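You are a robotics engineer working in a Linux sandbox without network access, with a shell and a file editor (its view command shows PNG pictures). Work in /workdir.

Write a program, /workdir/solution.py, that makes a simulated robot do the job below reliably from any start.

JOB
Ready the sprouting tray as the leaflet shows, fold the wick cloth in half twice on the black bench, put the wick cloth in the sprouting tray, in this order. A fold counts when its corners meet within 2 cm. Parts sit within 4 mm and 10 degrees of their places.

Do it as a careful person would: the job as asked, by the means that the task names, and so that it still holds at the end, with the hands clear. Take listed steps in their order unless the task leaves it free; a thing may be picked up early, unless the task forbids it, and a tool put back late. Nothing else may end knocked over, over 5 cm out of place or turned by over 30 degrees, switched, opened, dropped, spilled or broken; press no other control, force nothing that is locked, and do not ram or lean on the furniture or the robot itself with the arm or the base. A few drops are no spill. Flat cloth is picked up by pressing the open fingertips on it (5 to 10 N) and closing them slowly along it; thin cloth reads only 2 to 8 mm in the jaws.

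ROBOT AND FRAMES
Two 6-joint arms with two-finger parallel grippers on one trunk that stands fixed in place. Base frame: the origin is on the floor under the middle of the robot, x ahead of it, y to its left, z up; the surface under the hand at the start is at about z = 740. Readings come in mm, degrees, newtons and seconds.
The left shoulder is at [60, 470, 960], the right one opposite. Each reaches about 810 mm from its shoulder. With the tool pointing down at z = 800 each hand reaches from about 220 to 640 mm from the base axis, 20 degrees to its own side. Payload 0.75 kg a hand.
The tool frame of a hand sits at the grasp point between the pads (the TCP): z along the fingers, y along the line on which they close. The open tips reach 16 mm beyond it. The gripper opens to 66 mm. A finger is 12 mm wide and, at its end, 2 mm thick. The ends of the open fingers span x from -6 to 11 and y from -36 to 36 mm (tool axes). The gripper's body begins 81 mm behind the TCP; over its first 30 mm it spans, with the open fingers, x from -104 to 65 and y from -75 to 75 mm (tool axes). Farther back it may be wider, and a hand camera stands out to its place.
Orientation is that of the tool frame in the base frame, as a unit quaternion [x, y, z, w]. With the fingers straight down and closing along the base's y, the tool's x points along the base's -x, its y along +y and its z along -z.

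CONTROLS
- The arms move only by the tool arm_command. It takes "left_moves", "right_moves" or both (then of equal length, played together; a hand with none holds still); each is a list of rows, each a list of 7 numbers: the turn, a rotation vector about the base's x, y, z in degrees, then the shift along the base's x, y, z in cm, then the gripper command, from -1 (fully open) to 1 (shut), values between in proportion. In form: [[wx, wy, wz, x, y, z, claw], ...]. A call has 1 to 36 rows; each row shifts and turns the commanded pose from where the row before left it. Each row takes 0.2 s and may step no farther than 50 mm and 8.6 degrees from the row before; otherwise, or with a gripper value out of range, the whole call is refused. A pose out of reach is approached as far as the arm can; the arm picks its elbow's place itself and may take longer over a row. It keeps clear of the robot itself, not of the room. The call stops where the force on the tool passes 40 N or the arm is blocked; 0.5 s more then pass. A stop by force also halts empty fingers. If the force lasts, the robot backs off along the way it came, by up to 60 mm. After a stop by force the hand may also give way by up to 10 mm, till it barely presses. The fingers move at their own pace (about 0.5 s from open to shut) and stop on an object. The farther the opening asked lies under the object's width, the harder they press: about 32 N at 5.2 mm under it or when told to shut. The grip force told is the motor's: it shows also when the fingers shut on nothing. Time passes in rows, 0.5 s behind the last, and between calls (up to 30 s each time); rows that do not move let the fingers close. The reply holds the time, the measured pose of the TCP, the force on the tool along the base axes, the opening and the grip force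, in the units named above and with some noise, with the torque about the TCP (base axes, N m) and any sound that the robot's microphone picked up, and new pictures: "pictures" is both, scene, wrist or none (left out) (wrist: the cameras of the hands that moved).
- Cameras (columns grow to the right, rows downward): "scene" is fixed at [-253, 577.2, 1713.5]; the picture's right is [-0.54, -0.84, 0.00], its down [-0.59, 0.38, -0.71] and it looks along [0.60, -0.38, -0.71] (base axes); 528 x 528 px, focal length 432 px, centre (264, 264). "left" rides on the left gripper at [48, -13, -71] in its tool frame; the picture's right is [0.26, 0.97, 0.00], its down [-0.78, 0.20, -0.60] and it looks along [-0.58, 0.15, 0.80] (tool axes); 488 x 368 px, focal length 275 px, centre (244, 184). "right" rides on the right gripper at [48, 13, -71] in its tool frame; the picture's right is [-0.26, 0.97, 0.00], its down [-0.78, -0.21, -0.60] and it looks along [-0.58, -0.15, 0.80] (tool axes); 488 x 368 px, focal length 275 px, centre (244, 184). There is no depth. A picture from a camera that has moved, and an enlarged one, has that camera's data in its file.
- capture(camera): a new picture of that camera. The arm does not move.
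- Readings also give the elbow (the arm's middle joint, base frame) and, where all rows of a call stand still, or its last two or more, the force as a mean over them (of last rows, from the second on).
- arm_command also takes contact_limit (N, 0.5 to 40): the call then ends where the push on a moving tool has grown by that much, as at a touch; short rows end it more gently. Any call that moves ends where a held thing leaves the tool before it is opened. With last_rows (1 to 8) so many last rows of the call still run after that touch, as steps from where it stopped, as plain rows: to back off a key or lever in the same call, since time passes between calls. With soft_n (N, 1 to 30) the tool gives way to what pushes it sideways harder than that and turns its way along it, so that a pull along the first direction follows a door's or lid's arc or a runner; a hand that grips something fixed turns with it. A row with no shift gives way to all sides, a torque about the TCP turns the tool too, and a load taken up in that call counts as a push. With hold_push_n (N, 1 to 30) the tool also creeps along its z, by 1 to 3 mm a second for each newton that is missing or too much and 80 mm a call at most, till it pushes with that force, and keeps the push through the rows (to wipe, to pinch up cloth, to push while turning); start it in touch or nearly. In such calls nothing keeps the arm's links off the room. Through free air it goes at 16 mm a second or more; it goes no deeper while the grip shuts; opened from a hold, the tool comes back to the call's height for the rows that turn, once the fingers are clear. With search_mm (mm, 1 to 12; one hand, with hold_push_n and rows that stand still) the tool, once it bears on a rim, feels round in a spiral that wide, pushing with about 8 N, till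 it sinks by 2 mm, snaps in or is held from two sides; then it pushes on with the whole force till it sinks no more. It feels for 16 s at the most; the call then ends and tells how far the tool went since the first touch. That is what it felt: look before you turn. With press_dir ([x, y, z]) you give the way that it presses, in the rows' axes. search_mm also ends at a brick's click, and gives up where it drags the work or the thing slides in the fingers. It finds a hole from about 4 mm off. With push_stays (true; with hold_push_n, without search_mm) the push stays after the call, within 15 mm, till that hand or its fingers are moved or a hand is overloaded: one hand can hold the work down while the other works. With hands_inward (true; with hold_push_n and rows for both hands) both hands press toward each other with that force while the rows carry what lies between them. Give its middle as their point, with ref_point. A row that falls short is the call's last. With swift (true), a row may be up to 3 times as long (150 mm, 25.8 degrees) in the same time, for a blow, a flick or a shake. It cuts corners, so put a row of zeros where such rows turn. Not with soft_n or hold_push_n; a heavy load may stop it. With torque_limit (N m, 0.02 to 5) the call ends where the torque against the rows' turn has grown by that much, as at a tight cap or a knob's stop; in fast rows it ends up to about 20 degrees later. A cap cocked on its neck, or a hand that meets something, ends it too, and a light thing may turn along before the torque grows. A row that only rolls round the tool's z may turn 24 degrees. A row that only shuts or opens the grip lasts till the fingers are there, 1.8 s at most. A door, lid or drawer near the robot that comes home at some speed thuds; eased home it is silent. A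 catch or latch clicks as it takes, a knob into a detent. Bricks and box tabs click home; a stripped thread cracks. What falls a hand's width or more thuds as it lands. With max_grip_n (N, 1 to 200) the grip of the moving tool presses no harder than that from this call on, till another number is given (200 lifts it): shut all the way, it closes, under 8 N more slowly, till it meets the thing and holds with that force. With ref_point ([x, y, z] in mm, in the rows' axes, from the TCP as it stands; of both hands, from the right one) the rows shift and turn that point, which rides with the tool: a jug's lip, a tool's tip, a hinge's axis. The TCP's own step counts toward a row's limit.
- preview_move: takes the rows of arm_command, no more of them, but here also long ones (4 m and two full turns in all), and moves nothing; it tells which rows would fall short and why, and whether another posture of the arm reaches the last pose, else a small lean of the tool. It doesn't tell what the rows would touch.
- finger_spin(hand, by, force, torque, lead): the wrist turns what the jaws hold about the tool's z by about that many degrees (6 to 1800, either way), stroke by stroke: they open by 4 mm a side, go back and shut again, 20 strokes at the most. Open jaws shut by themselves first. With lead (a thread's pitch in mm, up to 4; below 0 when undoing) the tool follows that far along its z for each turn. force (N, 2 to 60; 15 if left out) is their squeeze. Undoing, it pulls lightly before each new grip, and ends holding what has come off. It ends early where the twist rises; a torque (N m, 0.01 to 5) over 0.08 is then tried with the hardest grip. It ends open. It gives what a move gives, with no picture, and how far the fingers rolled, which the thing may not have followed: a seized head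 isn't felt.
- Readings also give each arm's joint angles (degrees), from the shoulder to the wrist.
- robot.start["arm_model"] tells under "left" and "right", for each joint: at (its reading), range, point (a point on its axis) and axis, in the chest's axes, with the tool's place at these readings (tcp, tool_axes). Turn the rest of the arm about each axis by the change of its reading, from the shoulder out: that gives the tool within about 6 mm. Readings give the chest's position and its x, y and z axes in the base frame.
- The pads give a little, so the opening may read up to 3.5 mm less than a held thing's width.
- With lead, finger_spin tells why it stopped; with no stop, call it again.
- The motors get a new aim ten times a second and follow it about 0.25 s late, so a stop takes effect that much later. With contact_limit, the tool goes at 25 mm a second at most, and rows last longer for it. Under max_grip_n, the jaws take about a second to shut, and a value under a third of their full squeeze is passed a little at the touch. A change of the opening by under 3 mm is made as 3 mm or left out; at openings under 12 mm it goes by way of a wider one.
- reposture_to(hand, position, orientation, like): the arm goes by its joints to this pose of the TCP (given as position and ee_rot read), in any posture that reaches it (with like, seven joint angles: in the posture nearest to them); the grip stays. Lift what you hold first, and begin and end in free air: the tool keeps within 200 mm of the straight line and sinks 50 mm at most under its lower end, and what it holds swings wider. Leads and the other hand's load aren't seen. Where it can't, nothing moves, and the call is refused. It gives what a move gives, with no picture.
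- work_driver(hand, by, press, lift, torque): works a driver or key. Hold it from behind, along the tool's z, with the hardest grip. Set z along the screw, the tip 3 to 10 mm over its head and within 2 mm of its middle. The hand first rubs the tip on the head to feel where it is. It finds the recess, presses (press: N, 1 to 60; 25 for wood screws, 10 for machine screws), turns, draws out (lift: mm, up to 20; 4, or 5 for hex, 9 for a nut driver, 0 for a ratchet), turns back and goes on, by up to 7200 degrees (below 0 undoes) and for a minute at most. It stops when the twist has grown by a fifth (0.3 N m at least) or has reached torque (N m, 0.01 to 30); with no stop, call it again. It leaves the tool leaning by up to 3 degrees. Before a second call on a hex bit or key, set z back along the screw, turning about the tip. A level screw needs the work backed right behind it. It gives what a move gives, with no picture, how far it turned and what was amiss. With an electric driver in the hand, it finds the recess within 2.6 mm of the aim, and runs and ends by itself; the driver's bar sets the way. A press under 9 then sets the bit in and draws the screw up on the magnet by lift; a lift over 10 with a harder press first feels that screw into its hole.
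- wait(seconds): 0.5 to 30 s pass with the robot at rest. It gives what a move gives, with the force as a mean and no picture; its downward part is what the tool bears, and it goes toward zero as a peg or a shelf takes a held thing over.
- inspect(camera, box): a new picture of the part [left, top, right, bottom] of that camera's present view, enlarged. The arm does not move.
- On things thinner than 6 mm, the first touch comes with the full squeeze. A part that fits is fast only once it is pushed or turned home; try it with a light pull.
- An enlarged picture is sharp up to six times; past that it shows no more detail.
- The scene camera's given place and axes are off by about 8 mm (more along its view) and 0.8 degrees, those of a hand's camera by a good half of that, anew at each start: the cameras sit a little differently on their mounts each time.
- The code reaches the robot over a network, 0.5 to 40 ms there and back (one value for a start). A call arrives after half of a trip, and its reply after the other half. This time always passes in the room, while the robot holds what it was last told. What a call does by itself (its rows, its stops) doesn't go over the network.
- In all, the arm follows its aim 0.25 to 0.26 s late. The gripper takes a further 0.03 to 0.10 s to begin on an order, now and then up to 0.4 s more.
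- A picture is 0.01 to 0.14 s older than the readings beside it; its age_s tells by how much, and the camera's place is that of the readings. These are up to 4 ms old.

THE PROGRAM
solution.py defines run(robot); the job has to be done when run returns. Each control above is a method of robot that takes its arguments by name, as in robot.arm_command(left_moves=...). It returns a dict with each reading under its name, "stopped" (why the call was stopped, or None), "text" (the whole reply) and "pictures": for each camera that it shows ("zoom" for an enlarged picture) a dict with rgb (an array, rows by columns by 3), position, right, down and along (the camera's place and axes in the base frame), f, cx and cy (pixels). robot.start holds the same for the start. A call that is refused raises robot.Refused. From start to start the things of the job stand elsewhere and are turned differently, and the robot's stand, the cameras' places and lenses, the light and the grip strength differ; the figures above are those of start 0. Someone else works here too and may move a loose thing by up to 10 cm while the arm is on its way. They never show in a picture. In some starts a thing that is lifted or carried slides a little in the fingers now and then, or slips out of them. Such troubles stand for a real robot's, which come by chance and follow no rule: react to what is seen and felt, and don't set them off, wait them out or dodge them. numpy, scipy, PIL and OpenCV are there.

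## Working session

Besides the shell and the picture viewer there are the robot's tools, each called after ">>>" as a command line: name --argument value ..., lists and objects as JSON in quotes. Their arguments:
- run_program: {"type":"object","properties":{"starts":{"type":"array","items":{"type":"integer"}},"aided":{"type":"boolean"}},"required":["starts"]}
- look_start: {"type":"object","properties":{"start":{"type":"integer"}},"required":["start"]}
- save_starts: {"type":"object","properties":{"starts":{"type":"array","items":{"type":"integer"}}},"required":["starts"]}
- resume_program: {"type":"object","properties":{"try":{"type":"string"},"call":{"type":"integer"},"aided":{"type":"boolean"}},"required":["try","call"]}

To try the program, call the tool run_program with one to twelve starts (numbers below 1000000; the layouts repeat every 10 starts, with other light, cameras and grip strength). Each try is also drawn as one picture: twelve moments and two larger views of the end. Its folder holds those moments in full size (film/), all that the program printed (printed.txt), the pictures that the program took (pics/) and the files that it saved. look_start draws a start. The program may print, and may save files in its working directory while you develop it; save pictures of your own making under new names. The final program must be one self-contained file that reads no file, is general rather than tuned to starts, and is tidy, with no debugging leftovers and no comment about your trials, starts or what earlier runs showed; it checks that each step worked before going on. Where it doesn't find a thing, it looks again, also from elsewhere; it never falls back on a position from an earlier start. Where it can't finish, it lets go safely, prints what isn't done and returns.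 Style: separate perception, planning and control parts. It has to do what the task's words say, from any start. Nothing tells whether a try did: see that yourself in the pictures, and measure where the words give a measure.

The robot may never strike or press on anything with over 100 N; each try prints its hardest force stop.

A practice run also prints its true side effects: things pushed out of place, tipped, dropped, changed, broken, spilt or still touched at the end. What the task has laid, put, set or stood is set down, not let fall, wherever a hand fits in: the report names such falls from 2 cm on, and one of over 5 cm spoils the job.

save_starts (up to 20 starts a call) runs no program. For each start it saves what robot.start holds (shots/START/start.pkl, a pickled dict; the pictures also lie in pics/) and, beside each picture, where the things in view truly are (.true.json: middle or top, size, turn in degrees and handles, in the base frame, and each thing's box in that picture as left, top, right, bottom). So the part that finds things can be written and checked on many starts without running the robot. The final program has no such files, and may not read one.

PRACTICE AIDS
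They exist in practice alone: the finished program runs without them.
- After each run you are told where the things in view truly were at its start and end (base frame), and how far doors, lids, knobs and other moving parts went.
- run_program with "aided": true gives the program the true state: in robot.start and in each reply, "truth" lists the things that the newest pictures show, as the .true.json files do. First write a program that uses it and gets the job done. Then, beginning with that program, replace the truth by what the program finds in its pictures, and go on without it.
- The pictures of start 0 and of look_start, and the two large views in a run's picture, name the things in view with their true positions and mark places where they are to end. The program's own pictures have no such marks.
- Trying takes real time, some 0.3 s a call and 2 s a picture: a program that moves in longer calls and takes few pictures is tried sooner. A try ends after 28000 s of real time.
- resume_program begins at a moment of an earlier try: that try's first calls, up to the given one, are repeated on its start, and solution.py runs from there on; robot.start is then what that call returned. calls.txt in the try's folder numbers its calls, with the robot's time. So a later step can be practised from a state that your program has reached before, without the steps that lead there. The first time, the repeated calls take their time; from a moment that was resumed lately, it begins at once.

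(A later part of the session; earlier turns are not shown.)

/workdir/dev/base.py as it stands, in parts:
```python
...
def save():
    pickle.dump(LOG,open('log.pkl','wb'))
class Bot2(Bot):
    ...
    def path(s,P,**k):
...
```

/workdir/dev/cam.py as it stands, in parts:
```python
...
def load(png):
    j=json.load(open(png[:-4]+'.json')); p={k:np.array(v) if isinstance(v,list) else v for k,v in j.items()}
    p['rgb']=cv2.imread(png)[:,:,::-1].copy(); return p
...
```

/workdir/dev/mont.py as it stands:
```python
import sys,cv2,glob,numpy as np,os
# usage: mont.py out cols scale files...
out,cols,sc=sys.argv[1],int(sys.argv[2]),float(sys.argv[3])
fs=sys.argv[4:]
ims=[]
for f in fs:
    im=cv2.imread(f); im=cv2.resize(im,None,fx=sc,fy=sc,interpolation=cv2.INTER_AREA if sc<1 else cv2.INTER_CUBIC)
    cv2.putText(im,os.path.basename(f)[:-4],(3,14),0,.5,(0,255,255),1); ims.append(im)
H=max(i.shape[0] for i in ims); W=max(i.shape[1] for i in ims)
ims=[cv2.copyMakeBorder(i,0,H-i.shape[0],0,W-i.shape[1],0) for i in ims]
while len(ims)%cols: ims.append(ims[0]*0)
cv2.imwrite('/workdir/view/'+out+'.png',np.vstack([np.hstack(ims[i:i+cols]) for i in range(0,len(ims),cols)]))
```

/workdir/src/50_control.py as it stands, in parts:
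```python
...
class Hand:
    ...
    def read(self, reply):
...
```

View /workdir/runs/116_start39/film.png

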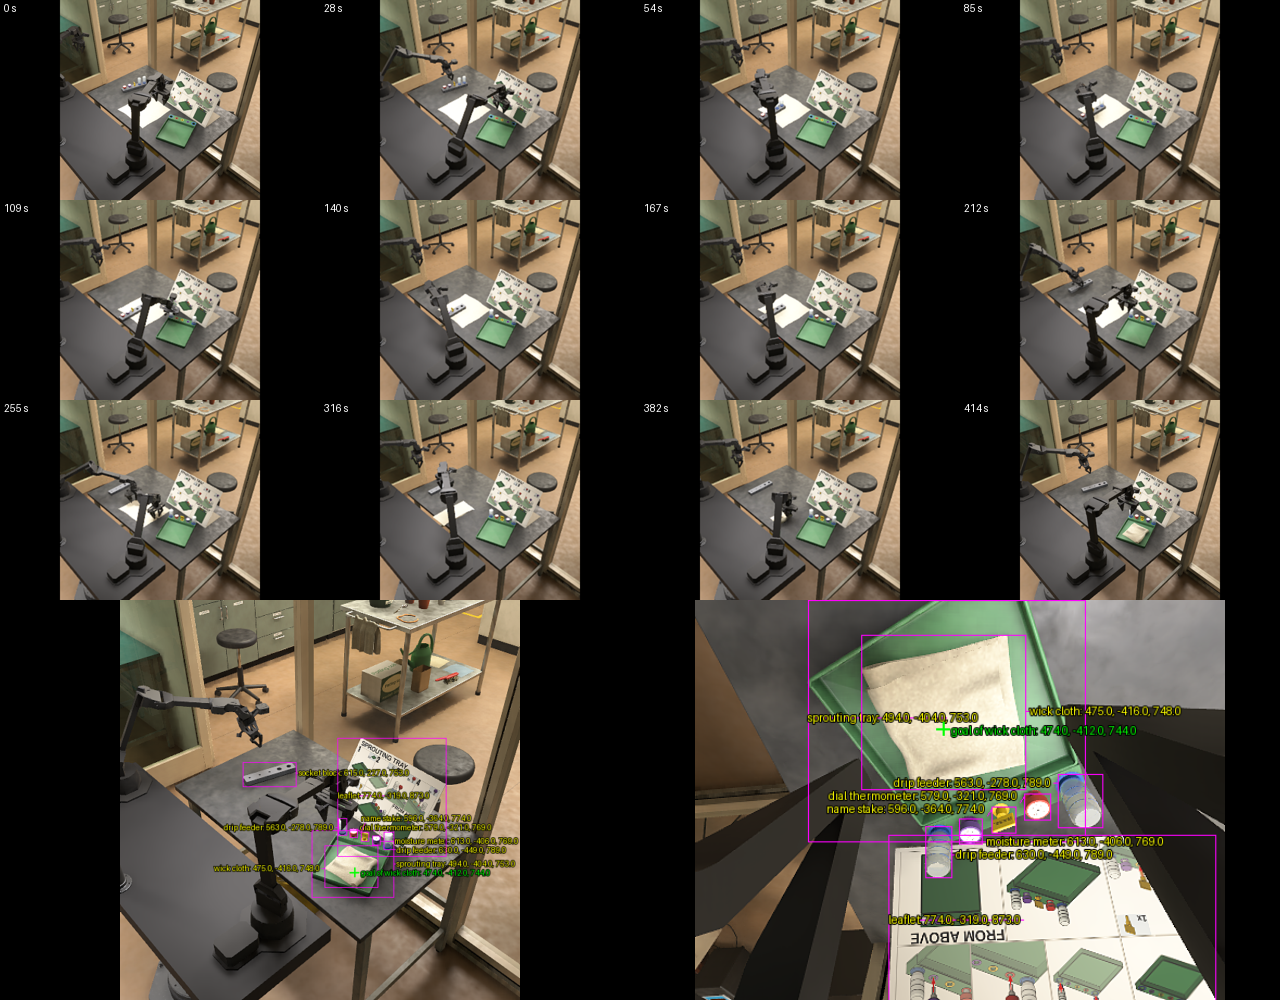

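>>> run_program --starts '[30,31]'

```text
start 30: the program ran to its end; ended at 426 s after 278 calls; force stops 1, the hardest at 45 N; side effects: none; picture: runs/117_start30/film.png
truly, at the start (base frame, mm): sprouting tray middle [499.0, -375.0, 753.0], turned -83.0 degrees; drip feeder middle [655.0, 222.0, 789.0], turned -88.0 degrees; dial thermometer middle [463.0, 216.0, 769.0], turned -88.0 degrees; name stake middle [559.0, 219.0, 774.0], turned -88.0 degrees; moisture meter middle [511.0, 217.0, 769.0], turned -88.0 degrees; drip feeder middle [607.0, 220.0, 789.0], turned -88.0 degrees; wick cloth middle [486.0, -56.0, 740.0], its own corners [[325.0, 97.0, 741.0], [333.0, -205.0, 741.0], [637.0, -203.0, 741.0], [629.0, 100.0, 741.0]], 100% lying open; black bench top [615.0, -95.0, 740.0], turned -90.0 degrees; sprouting tray top [477.0, -377.0, 744.0], turned -83.0 degrees
truly, at the end (base frame, mm): sprouting tray middle [502.0, -372.0, 753.0], turned -84.0 degrees; drip feeder middle [603.0, -270.0, 789.0], turned -83.0 degrees; dial thermometer middle [608.0, -316.0, 769.0], turned -84.0 degrees; name stake middle [612.0, -362.0, 774.0], turned -84.0 degrees; moisture meter middle [616.0, -407.0, 769.0], turned -85.0 degrees; drip feeder middle [621.0, -453.0, 789.0], turned -73.0 degrees; wick cloth middle [470.0, -373.0, 748.0], its own corners [[392.0, -312.0, 747.0], [400.0, -306.0, 745.0], [401.0, -304.0, 745.0], [398.0, -297.0, 747.0]], 27% lying open; black bench top [615.0, -95.0, 740.0], turned -90.0 degrees; sprouting tray top [481.0, -374.0, 744.0], turned -84.0 degrees; socket block middle [557.0, 220.0, 753.0], turned -88.0 degrees

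start 31: the program ran to its end; ended at 404 s after 260 calls; force stops 0; side effects: none; picture: runs/117_start31/film.png
truly, at the start (base frame, mm): sprouting tray middle [538.0, -418.0, 753.0], turned -73.0 degrees; drip feeder middle [732.0, 249.0, 789.0], turned -91.0 degrees; dial thermometer middle [540.0, 253.0, 769.0], turned -91.0 degrees; name stake middle [636.0, 251.0, 774.0], turned -91.0 degrees; moisture meter middle [588.0, 252.0, 769.0], turned -91.0 degrees; drip feeder middle [684.0, 250.0, 789.0], turned -91.0 degrees; wick cloth middle [486.0, -56.0, 740.0], its own corners [[325.0, 97.0, 741.0], [333.0, -206.0, 741.0], [637.0, -203.0, 741.0], [629.0, 99.0, 741.0]], 100% lying open; black bench top [615.0, -95.0, 740.0], turned -90.0 degrees; sprouting tray top [517.0, -424.0, 744.0], turned -73.0 degrees; leaflet middle [821.0, -281.0, 873.0], turned -89.0 degrees
truly, at the end (base frame, mm): sprouting tray middle [540.0, -417.0, 753.0], turned -72.0 degrees; drip feeder middle [617.0, -296.0, 789.0], turned -74.0 degrees; dial thermometer middle [630.0, -340.0, 769.0], turned -73.0 degrees; name stake middle [645.0, -384.0, 774.0], turned -73.0 degrees; moisture meter middle [658.0, -428.0, 769.0], turned -73.0 degrees; drip feeder middle [672.0, -472.0, 789.0], turned -84.0 degrees; wick cloth middle [523.0, -418.0, 748.0], its own corners [[437.0, -364.0, 745.0], [447.0, -351.0, 745.0], [449.0, -349.0, 745.0], [453.0, -352.0, 748.0]], 27% lying open; black bench top [615.0, -95.0, 740.0], turned -90.0 degrees; sprouting tray top [519.0, -424.0, 744.0], turned -72.0 degrees; socket block middle [635.0, 251.0, 753.0], turned -91.0 degrees
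```

```bash
cd /workdir; cat runs/117_start3[01]/printed.txt; ls runs/117_start30 runs/117_start31; grep -n -i "stop\|force" runs/117_start30/calls.txt | head; ls runs/117_start30/pics/*.png | xargs -n1 basename | tr '\n' ' '; echo; ls runs/117_start31/pics/*.png | xargs -n1 basename | tr '\n' ' '
```

```text
runs/117_start30:
calls.txt
film
film.png
pics
printed.txt
solution.py

runs/117_start31:
calls.txt
film
film.png
pics
printed.txt
solution.py
000_left.png 000_right.png 000_scene.png 002_left.png 005_right.png 007_left.png 008_right.png 011_left.png 012_right.png 014_left.png 015_right.png 018_left.png 019_right.png 021_left.png 022_right.png 025_left.png 027_left.png 041_left.png 045_right.png 048_right.png 050_zoom.png 056_zoom.png 059_right.png 061_zoom.png 074_zoom.png 077_right.png 079_zoom.png 084_zoom.png 087_right.png 089_zoom.png 099_zoom.png 111_zoom.png 113_right.png 116_zoom.png 120_zoom.png 123_right.png 125_zoom.png 139_zoom.png 142_right.png 144_zoom.png 148_zoom.png 151_right.png 153_zoom.png 163_zoom.png 165_right.png 168_zoom.png 173_zoom.png 176_right.png 178_zoom.png 187_zoom.png 190_left.png 192_left.png 194_left.png 207_left.png 208_scene.png 210_left.png 212_left.png 213_right.png 215_left.png 216_right.png 236_right.png 241_left.png 242_right.png 253_right.png 259_left.png 260_right.png 274_left.png 275_right.png 281_right.png 282_scene.png 284_right.png 295_scene.png 300_right.png 301_scene.png 304_left.png 306_left.png 315_left.png 
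000_left.png 000_right.png 000_scene.png 002_left.png 005_right.png 008_left.png 009_right.png 011_left.png 012_right.png 015_left.png 016_right.png 018_left.png 019_right.png 022_left.png 023_right.png 025_left.png 028_left.png 041_left.png 045_right.png 047_right.png 050_zoom.png 055_zoom.png 057_right.png 060_zoom.png 070_zoom.png 073_right.png 075_zoom.png 081_zoom.png 084_right.png 086_zoom.png 096_zoom.png 098_right.png 100_zoom.png 105_zoom.png 108_right.png 110_zoom.png 118_zoom.png 120_right.png 123_zoom.png 128_zoom.png 131_right.png 133_zoom.png 143_zoom.png 146_right.png 148_zoom.png 152_zoom.png 155_right.png 157_zoom.png 169_zoom.png 172_left.png 175_left.png 177_left.png 188_left.png 189_scene.png 191_left.png 193_left.png 194_right.png 196_left.png 197_right.png 217_right.png 223_left.png 224_right.png 234_right.png 239_left.png 240_right.png 253_left.png 254_right.png 261_right.png 262_scene.png 264_right.png 275_scene.png 280_right.png 281_scene.png 284_left.png 286_left.png 296_left.png 
```

View /workdir/runs/117_start30/film.png

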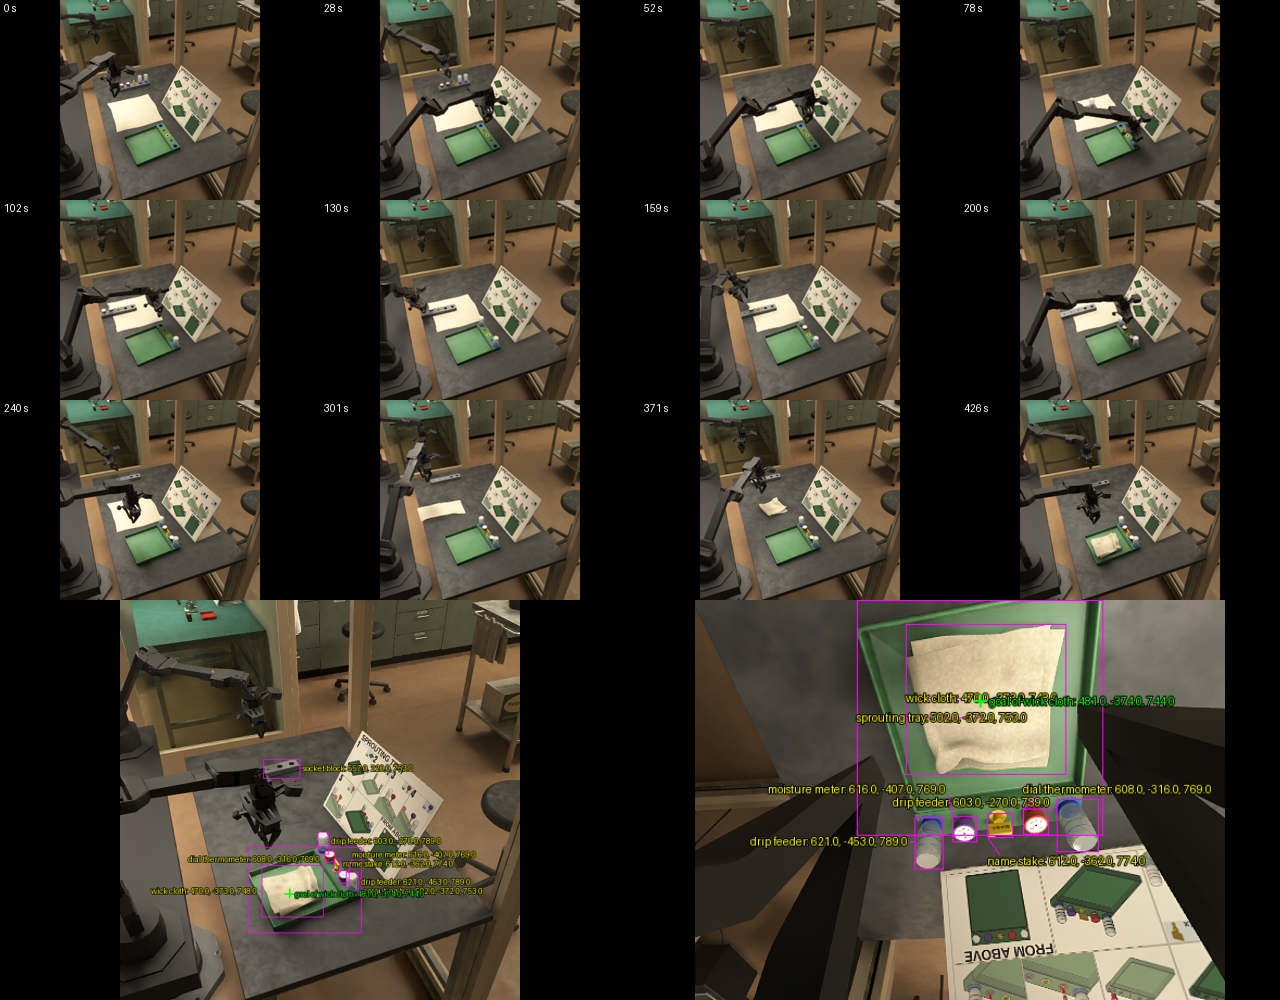

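View /workdir/runs/117_start31/film.png

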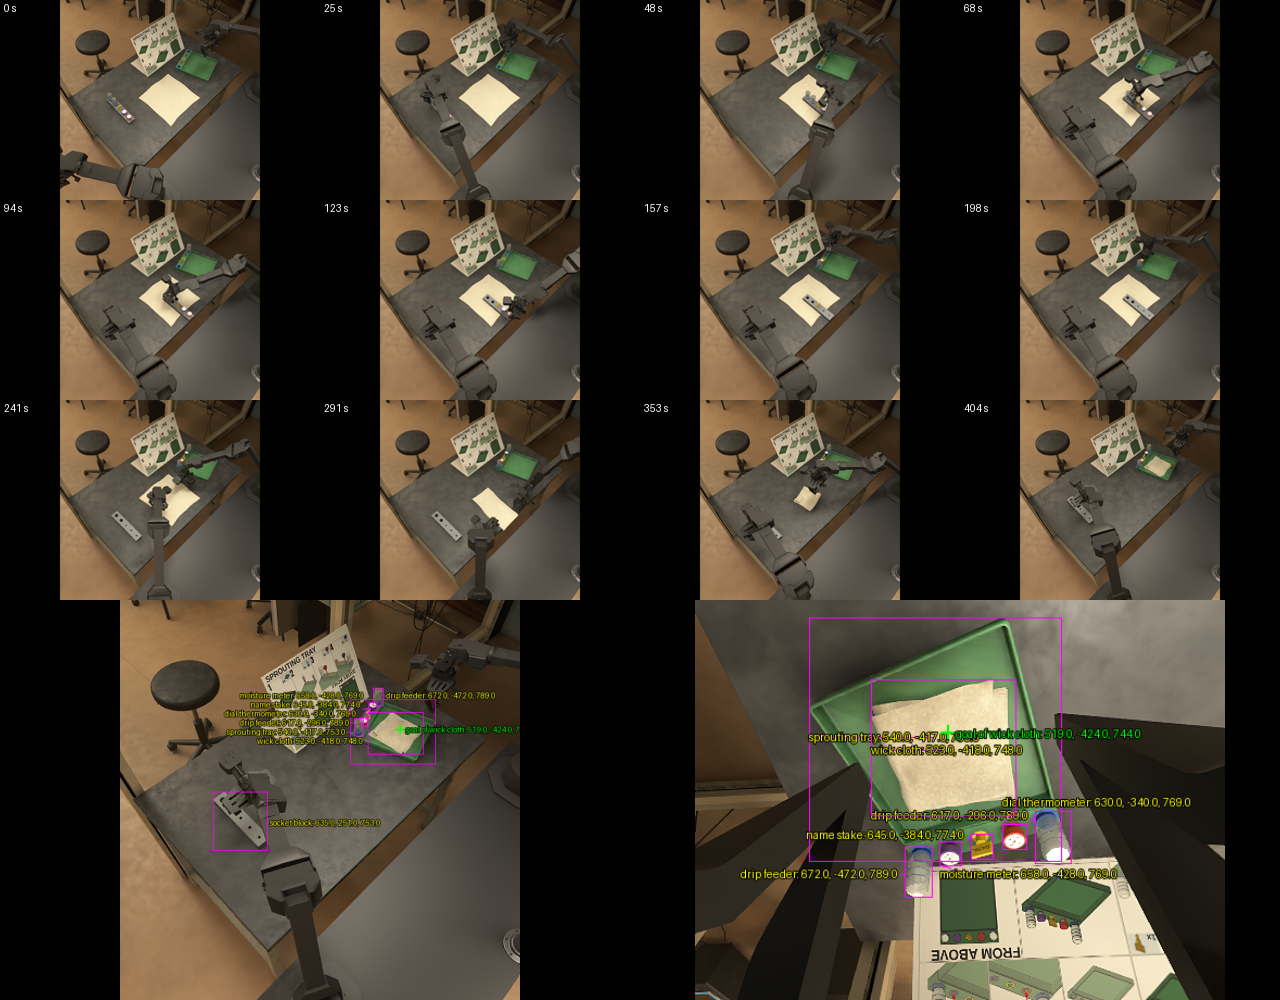

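```bash
cd /workdir && A=runs/117_start30/pics; B=runs/117_start31/pics; python3 dev/mont.py a 5 0.62 $A/041_left.png $A/050_zoom.png $A/056_zoom.png $A/061_zoom.png $A/074_zoom.png $B/041_left.png $B/050_zoom.png $B/055_zoom.png $B/060_zoom.png $B/070_zoom.png runs/116_start39/pics/243_right.png $A/253_right.png $B/234_right.png $A/274_left.png $B/253_left.png runs/116_start39/pics/268_right.png $A/281_right.png $B/261_right.png $A/300_right.png $B/280_right.png; sed -n 40,72p runs/117_start30/calls.txt | tr '\n' ';'; echo; sed -n 40,68p runs/117_start31/calls.txt | tr '\n' ';'
```

```text
40 60.4 s arm_command;41 60.4 s inspect;42 63.5 s arm_command;43 64.3 s arm_command;44 66.1 s arm_command;45 68.3 s arm_command;46 68.3 s inspect;47 72.2 s arm_command;48 72.2 s capture;49 74.2 s arm_command;50 74.2 s inspect;51 75.2 s arm_command;52 75.9 s arm_command;53 76.7 s arm_command;54 77.8 s arm_command;55 79.1 s arm_command;56 80.3 s arm_command;57 81.6 s arm_command;58 82.3 s arm_command;59 83.5 s arm_command;60 85.4 s arm_command;61 85.4 s inspect;62 89.3 s arm_command;63 89.4 s capture;64 90.7 s arm_command;65 90.7 s inspect;66 93.7 s arm_command;67 95.6 s arm_command;68 97.8 s arm_command;69 97.8 s inspect;70 102.5 s arm_command;71 102.5 s capture;72 104.9 s arm_command;
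40 60.9 s inspect;41 64.1 s arm_command;42 65.7 s arm_command;43 67.9 s arm_command;44 67.9 s inspect;45 72.0 s arm_command;46 72.0 s capture;47 75.4 s arm_command;48 75.4 s inspect;49 76.5 s arm_command;50 77.2 s arm_command;51 78.3 s arm_command;52 79.7 s arm_command;53 80.8 s arm_command;54 81.5 s arm_command;55 82.6 s arm_command;56 84.6 s arm_command;57 84.6 s inspect;58 88.7 s arm_command;59 88.7 s capture;60 90.1 s arm_command;61 90.1 s inspect;62 93.1 s arm_command;63 93.8 s arm_command;64 95.9 s arm_command;65 98.0 s arm_command;66 98.0 s inspect;67 102.7 s arm_command;68 102.7 s capture;
```

View /workdir/view/a.png

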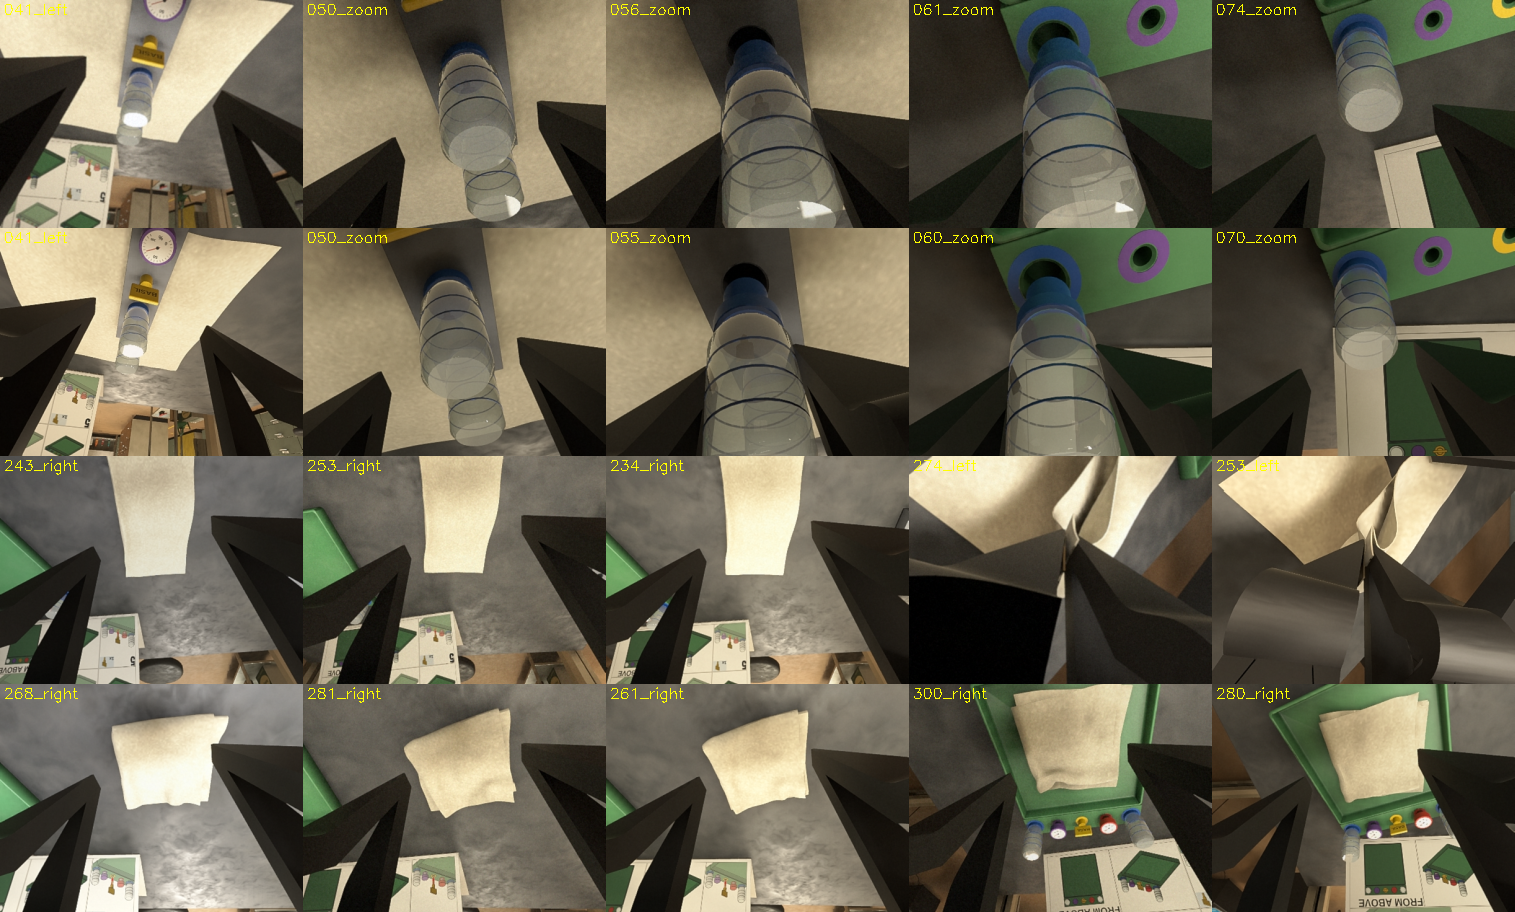

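```bash
cd /workdir && cat > dev/spin.py <<'E'
import pickle,sys,glob,os,numpy as np
for d in sorted(glob.glob('/workdir/runs/*')):
    if int(os.path.basename(d)[:3])<int(sys.argv[1]) or not os.path.exists(d+'/log.pkl'): continue
    try: LOG=pickle.load(open(d+'/log.pkl','rb'))
    except Exception: continue
    rows=[];prev=None
    for i,(n,k,o) in enumerate(LOG[:110]):
        T=o.get('truth',[])
        if not o.get('pictures'): continue
        g=lambda name:[t for t in T if t['name']==name and 'middle' in t]
        f=sorted(g('drip feeder'),key=lambda t:t['middle'][0]+0*t['middle'][1])
        if not f: continue
        key=[k for k in f[0] if 'turn' in k][0]
        s=' '.join('(%d,%d,%d)%d'%(*t['middle'],t[key]) for t in f)+' tray %s stake %s'%([t[key] for t in g('sprouting tray')],[t[key] for t in g('name stake')])
        rows.append((i,s))
    if len(rows)>12 and len(sys.argv)>2:
        print(os.path.basename(d))
        for i,s in rows:
            if s!=prev and i>19: print('   ',i,s)
            prev=s
    elif len(rows)>12: print(os.path.basename(d),rows[-1])
E
python3 dev/spin.py 10; python3 - <<'E'
from PIL import Image
fs=[('runs/116_start39/pics/268_right.png',(160,20,400,230)),('runs/117_start30/pics/281_right.png',(145,20,385,230)),('runs/117_start31/pics/261_right.png',(130,20,370,230))]
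W=Image.new('RGB',(3*600,525))
for i,(f,b) in enumerate(fs): W.paste(Image.open(f).crop(b).resize((600,525),Image.LANCZOS),(i*600,0))
W.save('view/a.png')
E
```

```text
(no output)
```

View /workdir/view/a.png

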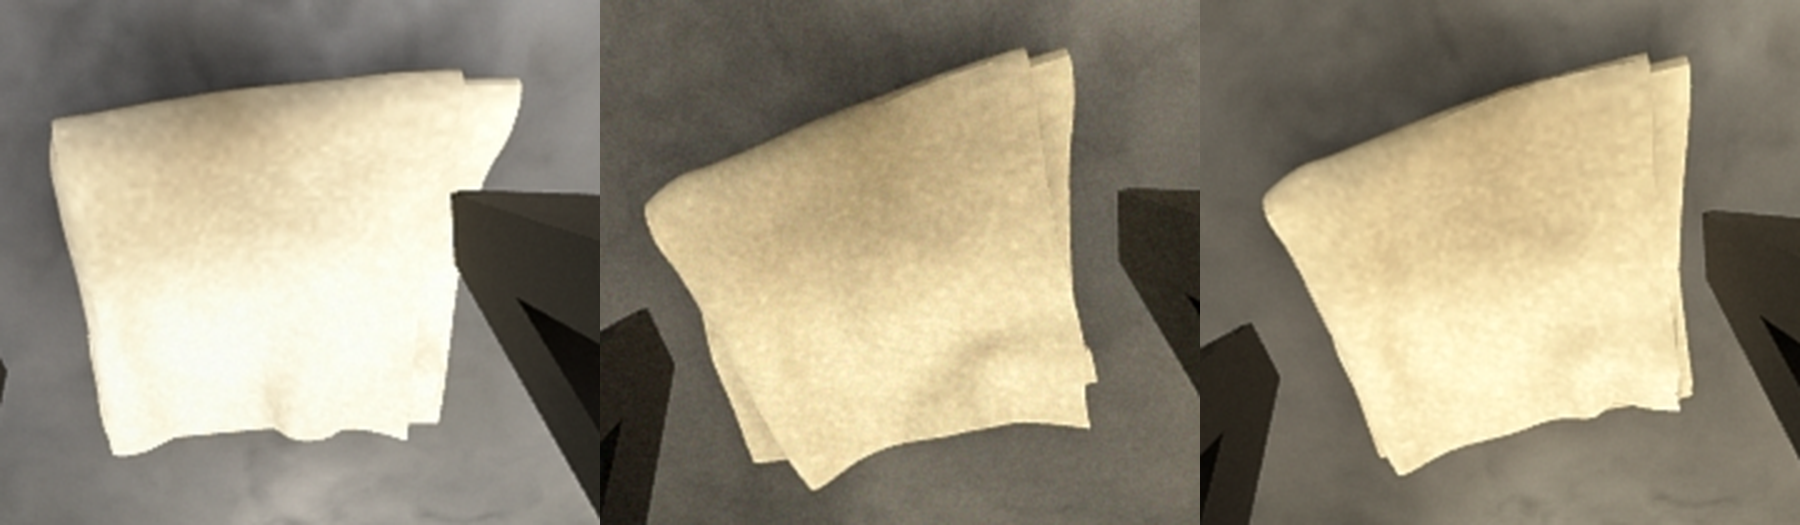

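```bash
cd /workdir && python3 - <<'E'
import pickle
LOG=pickle.load(open('runs/107_start18/log.pkl','rb'))
for t in LOG[46][2]['truth']: print(t)
E
```

```text
{'name': 'sprouting tray', 'centre': [460.0, -405.0, 753.0], 'size': [220.0, 263.0, 26.0], 'yaw': -78.0, 'tilt': 0, 'foot_top_z': [740.0, 766.0]}
{'name': 'drip feeder', 'centre': [483.0, -27.0, 790.0], 'size': [32.0, 32.0, 86.0], 'yaw': -89.0, 'tilt': 0, 'foot_top_z': [747.0, 833.0]}
{'name': 'dial thermometer', 'centre': [291.0, -29.0, 770.0], 'size': [30.0, 30.0, 46.0], 'yaw': -89.0, 'tilt': 0, 'foot_top_z': [747.0, 793.0]}
{'name': 'name stake', 'centre': [387.0, -28.0, 775.0], 'size': [30.0, 14.0, 56.0], 'yaw': -89.0, 'tilt': 0, 'foot_top_z': [747.0, 803.0]}
{'name': 'moisture meter', 'centre': [339.0, -29.0, 770.0], 'size': [30.0, 30.0, 46.0], 'yaw': -89.0, 'tilt': 0, 'foot_top_z': [747.0, 793.0]}
{'name': 'drip feeder', 'centre': [435.0, -27.0, 818.0], 'size': [32.0, 32.0, 86.0], 'yaw': -89.0, 'tilt': 0, 'foot_top_z': [775.0, 861.0]}
{'name': 'wick cloth', 'centre': [485.0, -56.0, 740.0], 'corners': [[325.0, 97.0, 741.0], [333.0, -206.0, 741.0], [637.0, -202.0, 741.0], [628.0, 99.0, 741.0]], 'top_z': 742.0, 'own_corners': [[325.0, 97.0, 741.0], [333.0, -206.0, 741.0], [637.0, -202.0, 741.0], [628.0, 99.0, 741.0]], 'lies_open': 1.0}
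{'name': 'black bench', 'top': [615.0, -95.0, 740.0], 'size': [1090.0, 680.0], 'yaw': -90.0}
{'name': 'sprouting tray', 'top': [439.0, -410.0, 744.0], 'size': [210.0, 210.0], 'yaw': -78.0}
{'name': 'socket block', 'centre': [387.0, -28.0, 754.0], 'size': [48.0, 240.0, 26.0], 'yaw': -89.0, 'tilt': 0, 'foot_top_z': [741.0, 767.0]}
{'name': 'leaflet', 'centre': [765.0, -194.0, 873.0], 'size': [420.0, 193.0, 265.0], 'yaw': -92.0, 'tilt': 0, 'foot_top_z': [740.0, 1005.0]}
```

```bash
cd /workdir && cat > dev/spin.py <<'E'
import pickle,sys,glob,os,numpy as np
for d in sorted(glob.glob('/workdir/runs/*')):
    if int(os.path.basename(d)[:3])<int(sys.argv[1]) or not os.path.exists(d+'/log.pkl'): continue
    try: LOG=pickle.load(open(d+'/log.pkl','rb'))
    except Exception: continue
    rows=[];prev=None
    for i,(n,k,o) in enumerate(LOG[:110]):
        T=o.get('truth',[])
        if not o.get('pictures'): continue
        g=lambda name:[t for t in T if t['name']==name and 'centre' in t]
        f=g('drip feeder')
        if not f or i<20: continue
        s=' '.join('(%d,%d,%d)%d'%(*t['centre'],t['yaw']) for t in f)+' tray %s rack %s'%([t['yaw'] for t in g('sprouting tray')],[t['yaw'] for t in g('socket block')])
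        rows.append((i,s))
    if len(rows)>8 and len(sys.argv)>2:
        print(os.path.basename(d))
        for i,s in rows:
            if s!=prev: print('   ',i,s)
            prev=s
    elif len(rows)>8 and 'survey' in open(d+'/notes.txt').read(): print(os.path.basename(d),rows[-1])
E
python3 dev/spin.py 5
```

```text
011_start2 (109, '(633,-335,789)-101 (598,-516,789)-101 tray [-101.0] rack [-84.0]')
013_start3 (74, '(490,-43,790)-91 (602,-480,789)-87 tray [-87.0] rack [-91.0]')
062_start17 (102, '(668,-286,789)-83 (688,-469,789)-96 tray [-84.0] rack [-91.0]')
063_start17 (77, '(697,267,789)-87 (650,264,789)-87 tray [-85.0] rack [-87.0]')
091_start6 (105, '(660,251,789)-82 (613,244,789)-82 tray [-79.0] rack [-82.0]')
092_start6 (102, '(659,246,789)-82 (611,239,789)-82 tray [-79.0] rack [-82.0]')
093_start8 (108, '(612,318,789)-89 (564,318,789)-89 tray [-78.0] rack [-89.0]')
094_start16 (109, '(620,321,789)-89 (572,321,789)-89 tray [-79.0] rack [-89.0]')
095_start9 (108, '(611,304,789)-89 (563,303,789)-89 tray [-69.0] rack [-89.0]')
096_start0 (109, '(600,-271,789)-80 (624,-453,789)-83 tray [-83.0] rack [-89.0]')
097_start1 (109, '(614,-298,789)-72 (669,-473,789)-73 tray [-73.0] rack [-83.0]')
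101_start2 (109, '(633,-336,789)-102 (596,-516,789)-101 tray [-102.0] rack [-89.0]')
104_start14 (107, '(623,-330,789)-91 (622,-514,789)-91 tray [-90.0] rack [-91.0]')
105_start15 (109, '(613,-320,789)-70 (676,-493,789)-71 tray [-70.0] rack []')
106_start26 (108, '(626,-269,789)-77 (659,-450,789)-85 tray [-80.0] rack [-84.0]')
107_start18 (106, '(549,-293,789)-77 (588,-473,789)-79 tray [-78.0] rack [-90.0]')
```

```bash
cd /workdir && python3 dev/spin.py 62 v | awk '/^062|^106|^096/{f=1;print;next} /^[0-9]/{f=0} f' | cut -c1-110; for r in 062_start17 106_start26; do awk '/== feeder1/{f=1} /== red/{f=0} f' runs/$r/notes.txt | grep -v TRUE | cut -c1-150; done
```

```text
062_start17
    20 (697,267,789)-87 (650,264,789)-87 tray [-85.0] rack [-87.0]
    36 (489,-41,790)-90 (441,-41,790)-90 tray [-85.0] rack [-90.0]
    48 (488,-43,790)-90 (440,-42,818)-90 tray [-85.0] rack [-90.0]
    50 (488,-43,790)-90 (674,-467,877)-95 tray [-85.0] rack []
    52 (488,-43,790)-90 (685,-469,814)-95 tray [-85.0] rack []
    65 (488,-43,790)-90 (689,-469,789)-96 tray [-84.0] rack []
    68 (488,-43,790)-90 (689,-469,789)-96 tray [-84.0] rack [-90.0]
    75 (487,-45,816)-91 (689,-469,789)-96 tray [-84.0] rack [-91.0]
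    77 (659,-283,880)-83 (689,-469,789)-96 tray [-84.0] rack [-91.0]
    79 (670,-287,820)-83 (689,-469,789)-96 tray [-84.0] rack [-91.0]
    89 (668,-286,789)-83 (688,-469,789)-96 tray [-84.0] rack [-91.0]
096_start0
    20 (655,222,789)-88 (607,220,789)-88 tray [-83.0] rack [-88.0]
    34 (498,-34,790)-89 (450,-34,790)-90 tray [-83.0] rack [-90.0]
    46 (497,-34,790)-89 (451,-34,819)-89 tray [-83.0] rack [-89.0]
    48 (497,-34,790)-89 (608,-450,882)-82 tray [-83.0] rack []
    50 (497,-34,790)-89 (619,-454,814)-82 tray [-83.0] rack []
    59 (497,-34,790)-89 (623,-453,789)-83 tray [-83.0] rack []
    62 (497,-34,790)-89 (623,-453,789)-83 tray [-83.0] rack [-89.0]
    68 (497,-34,816)-88 (623,-453,789)-83 tray [-83.0] rack [-90.0]
    70 (594,-265,885)-80 (623,-453,789)-83 tray [-83.0] rack [-90.0]
    72 (597,-272,819)-80 (623,-453,789)-83 tray [-83.0] rack [-90.0]
    82 (600,-271,789)-80 (624,-453,789)-83 tray [-83.0] rack [-90.0]
    91 (600,-271,789)-80 (624,-453,789)-83 tray [-83.0] rack [-89.0]
106_start26
    20 (660,251,789)-82 (613,245,789)-82 tray [-79.0] rack [-82.0]
    34 (494,-19,790)-88 (446,-20,790)-88 tray [-79.0] rack [-88.0]
    47 (494,-19,790)-88 (445,-21,818)-88 tray [-79.0] rack [-88.0]
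    49 (494,-19,790)-88 (647,-447,879)-83 tray [-79.0] rack []
    51 (494,-19,790)-88 (657,-449,815)-81 tray [-79.0] rack []
    59 (494,-19,790)-88 (657,-450,789)-83 tray [-78.0] rack []
    62 (494,-19,790)-88 (657,-450,789)-83 tray [-78.0] rack [-88.0]
    69 (494,-20,817)-88 (657,-450,789)-83 tray [-78.0] rack [-84.0]
    71 (615,-269,881)-78 (657,-450,789)-83 tray [-78.0] rack [-84.0]
    73 (619,-267,818)-77 (657,-450,789)-83 tray [-78.0] rack [-84.0]
    82 (623,-269,789)-76 (658,-450,789)-84 tray [-79.0] rack [-84.0]
    105 (626,-269,789)-77 (659,-450,789)-85 tray [-80.0] rack [-84.0]
[40 55s] == feeder1
[42 58s]   locate socket block [ 2.3  0.5 -1.6  0.3 -0.7 -0.2] 98 0.91
[44 59s]   locate socket block [-0.8  0.6  1.7 -0.3  0.1 -0.3] 146 0.81
[45 62s] drip feeder at [-1.1  0.4  0.   0.1 -0.1  0.3]
[46 64s] drip feeder gripped 30.60 [ 0.6  0.4  0.2 -0.2 -0.5  0.3]
[48 66s]   held (array([ 0.7,  0.2,  1.6, -0.4, -1.4, -0.1]), 57, 0.64)
[50 72s]   held (array([ 0.1, -0.1, -0.7,  0. ,  0.1,  0. ]), 76, 0.85)
[50 72s]   locate sprouting tray [ 0.9  0.2 -0.5  0.   0.2  0.2] 95 0.82
[52 74s]   held (array([-0.3, -0.1,  0.2, -0.2,  0.1, -0. ]), 76, 0.86)
[52 74s]   locate sprouting tray [ 0.4  0.1  0.9 -0.  -0.4 -0.4] 111 0.80
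[57 78s] hover [-0.5 -0.1 -2.1 -0.5 -0.3  0.2]
[58 79s]   down [ 4.5  0.1 20.4 -0.5 -1.7  0.2] [0.3 0.1 5.1]
[59 81s]   down [ 4.3  1.2 11.1 -0.2 -2.8  0.2] [ 2.9 -0.2  3.4]
[60 82s]   down [ 3.2  0.7  2.8  0.1 -3.6  0.2] [4.1 0.3 1.2]
[61 83s]   down [ 7.2  0.7  1.9  0.6 -5.4 -0. ] [7.7 0.2 7.3]
[65 87s]   locate sprouting tray [1.8 0.6 0.3 0.2 1.  1.2] 215 0.91
[65 87s] seated (array([ 0.1, -0.1,  0.4, -0. , -0.3, -0. ]), 87, 0.89)
[66 87s] == done feeder1 
[66 87s] == feeder2
[68 92s]   locate socket block [-0.2 -1.4 -1.1  0.1  0.2 -0.6] 43 0.90
[70 93s]   locate socket block [-0.2  0.5  1.   0.   0.1 -0.2] 127 0.92
[72 97s] drip feeder at [ 0.9 -0.2 -0.2 -0.   0.1  0. ]
[73 99s] drip feeder gripped 30.40 [ 1.3  1.4 -0.   0.5 -0.1  0.1]
[75 101s]   held (array([ 1.4,  1.3,  0.3,  0.1, -1. , -0.3]), 69, 0.73)
[77 106s]   held (array([-0.6,  0.2,  1.1,  0.1, -0.9, -0.1]), 68, 0.75)
[77 106s]   locate sprouting tray [-0.6 -0.1 -0.6 -0.3 -0.7  0.1] 210 0.99
[79 109s]   held (array([-0.4, -0.2,  0.3, -0.2, -0. , -0. ]), 72, 0.78)
[79 109s]   locate sprouting tray [ 0.3 -0.   0.3  0.1 -0.4  0. ] 123 0.89
[82 113s] hover [-0.6 -0.7  0.  -0.4  0.3 -0. ]
[83 115s]   down [ 2.6 -0.2 18.4 -0.1 -0.7 -0.1] [-9.9 -3.4  7.2]
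[84 116s]   down [ 1.8 -0.3  7.6  0.1 -1.4 -0.2] [3.3 0.4 2.4]
[85 117s]   down [ 0.7 -0.6  1.6  0.2 -1.8 -0.3] [1.8 0.4 4.2]
[89 122s]   locate sprouting tray [-0.6 -0.5 -0.6  0.1  0.9 -0.3] 251 0.94
[89 122s] seated (array([ 0.1,  0.1,  0.3,  0.1, -0.3, -0. ]), 89, 0.91)
[90 122s] == done feeder2 
[38 61s] == feeder1
[40 65s]   locate socket block [ 1.6  0.9 -1.3  0.4 -0.2 -0.1] 81 0.94
[42 66s]   locate socket block [-0.6  0.   1.1 -0.3  0.5  0.1] 135 0.88
[44 70s] drip feeder at [ 1.2 -0.   0.7  0.1 -0.7  0.2]
[45 72s] drip feeder gripped 30.80 [ 2.1  0.2  0.9  0.1 -0.8  0.1]
[47 74s]   held (array([ 0.2, -0.3,  1.6, -0.6, -1.2, -0.1]), 69, 0.76)
[49 79s]   held (array([-0.8, -0. , -0.3,  0.3, -0. ,  0. ]), 76, 0.86)
[49 79s]   locate sprouting tray [ 0.3  0.9  0.2  0.  -0.   0.3] 32 0.86
[51 81s]   held (array([-0.3, -0. ,  0.3, -0.1,  0.1, -0. ]), 72, 0.82)
[51 81s]   locate sprouting tray [ 0.3  0.1  0.2  0.4  0.1 -0.5] 64 0.72
[53 83s] hover [-0.6  0.5 -1.2  0.   0.2 -0. ]
[54 84s]   down [-2.  -0.3 10.1  0.3  0.7 -0.2] [-2.6  0.7  3.1]
[55 86s]   down [-0.1  0.3  2.4  0.4  0.7 -0.4] [-12.2   1.3   6.1]
[59 90s]   locate sprouting tray [-0.4  0.  -0.  -0.4  0.2  0.1] 162 0.89
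[59 90s] seated (array([-0.2, -0.2,  0.2, -0.1,  0.1,  0. ]), 81, 0.91)
[60 90s] == done feeder1 
[60 90s] == feeder2
[62 94s]   locate socket block [-0.4 -0.8 -0.1  0.3  0.1 -0.2] 44 0.94
[64 95s]   locate socket block [-0.   0.6  0.2 -0.2  0.2  0.1] 125 0.94
[66 99s] drip feeder at [ 0.8 -0.4  0.1 -0.4 -0.8  0.5]
[67 101s] drip feeder gripped 30.80 [ 1.8  0.3  0.7  0.  -1.1  0.3]
[69 103s]   held (array([ 0.5, -0.8,  1.6, -1.1, -1.6, -0.1]), 74, 0.77)
[71 107s]   held (array([ 0.3,  0. , -0.5,  0.1,  0.2, -0.4]), 76, 0.79)
[71 107s]   locate sprouting tray [-0.9 -1.1 -1.1 -0.3  0.   0.3] 58 1.00
[73 110s]   held (array([-0.7, -0.2,  1.1, -0.3, -0.5,  0.4]), 79, 0.83)
[73 110s]   locate sprouting tray [ 0.1 -0.2  1.2  0.3 -0.2  0.2] 74 0.87
[75 112s] hover [0.7 0.4 0.2 0.1 0.  0. ]
[76 114s]   down [ 3.5  0.1 18.7 -0.1 -0.6  0.4] [-1.7 -0.6  6.1]
[77 115s]   down [ 3.6  0.7 11.  -0.1 -1.4  0.5] [2.6 1.  2.9]
[78 116s]   down [ 2.7  0.7  1.8 -0.4 -1.8  1. ] [2.4 0.4 2.6]
[82 120s]   locate sprouting tray [ 1.1  0.6 -0.1 -0.1  0.  -0.8] 195 0.88
[82 120s] seated (array([-0.3,  0.1,  0.2,  0.1,  0.1, -0. ]), 85, 0.88)
[83 120s] == done feeder2 
```

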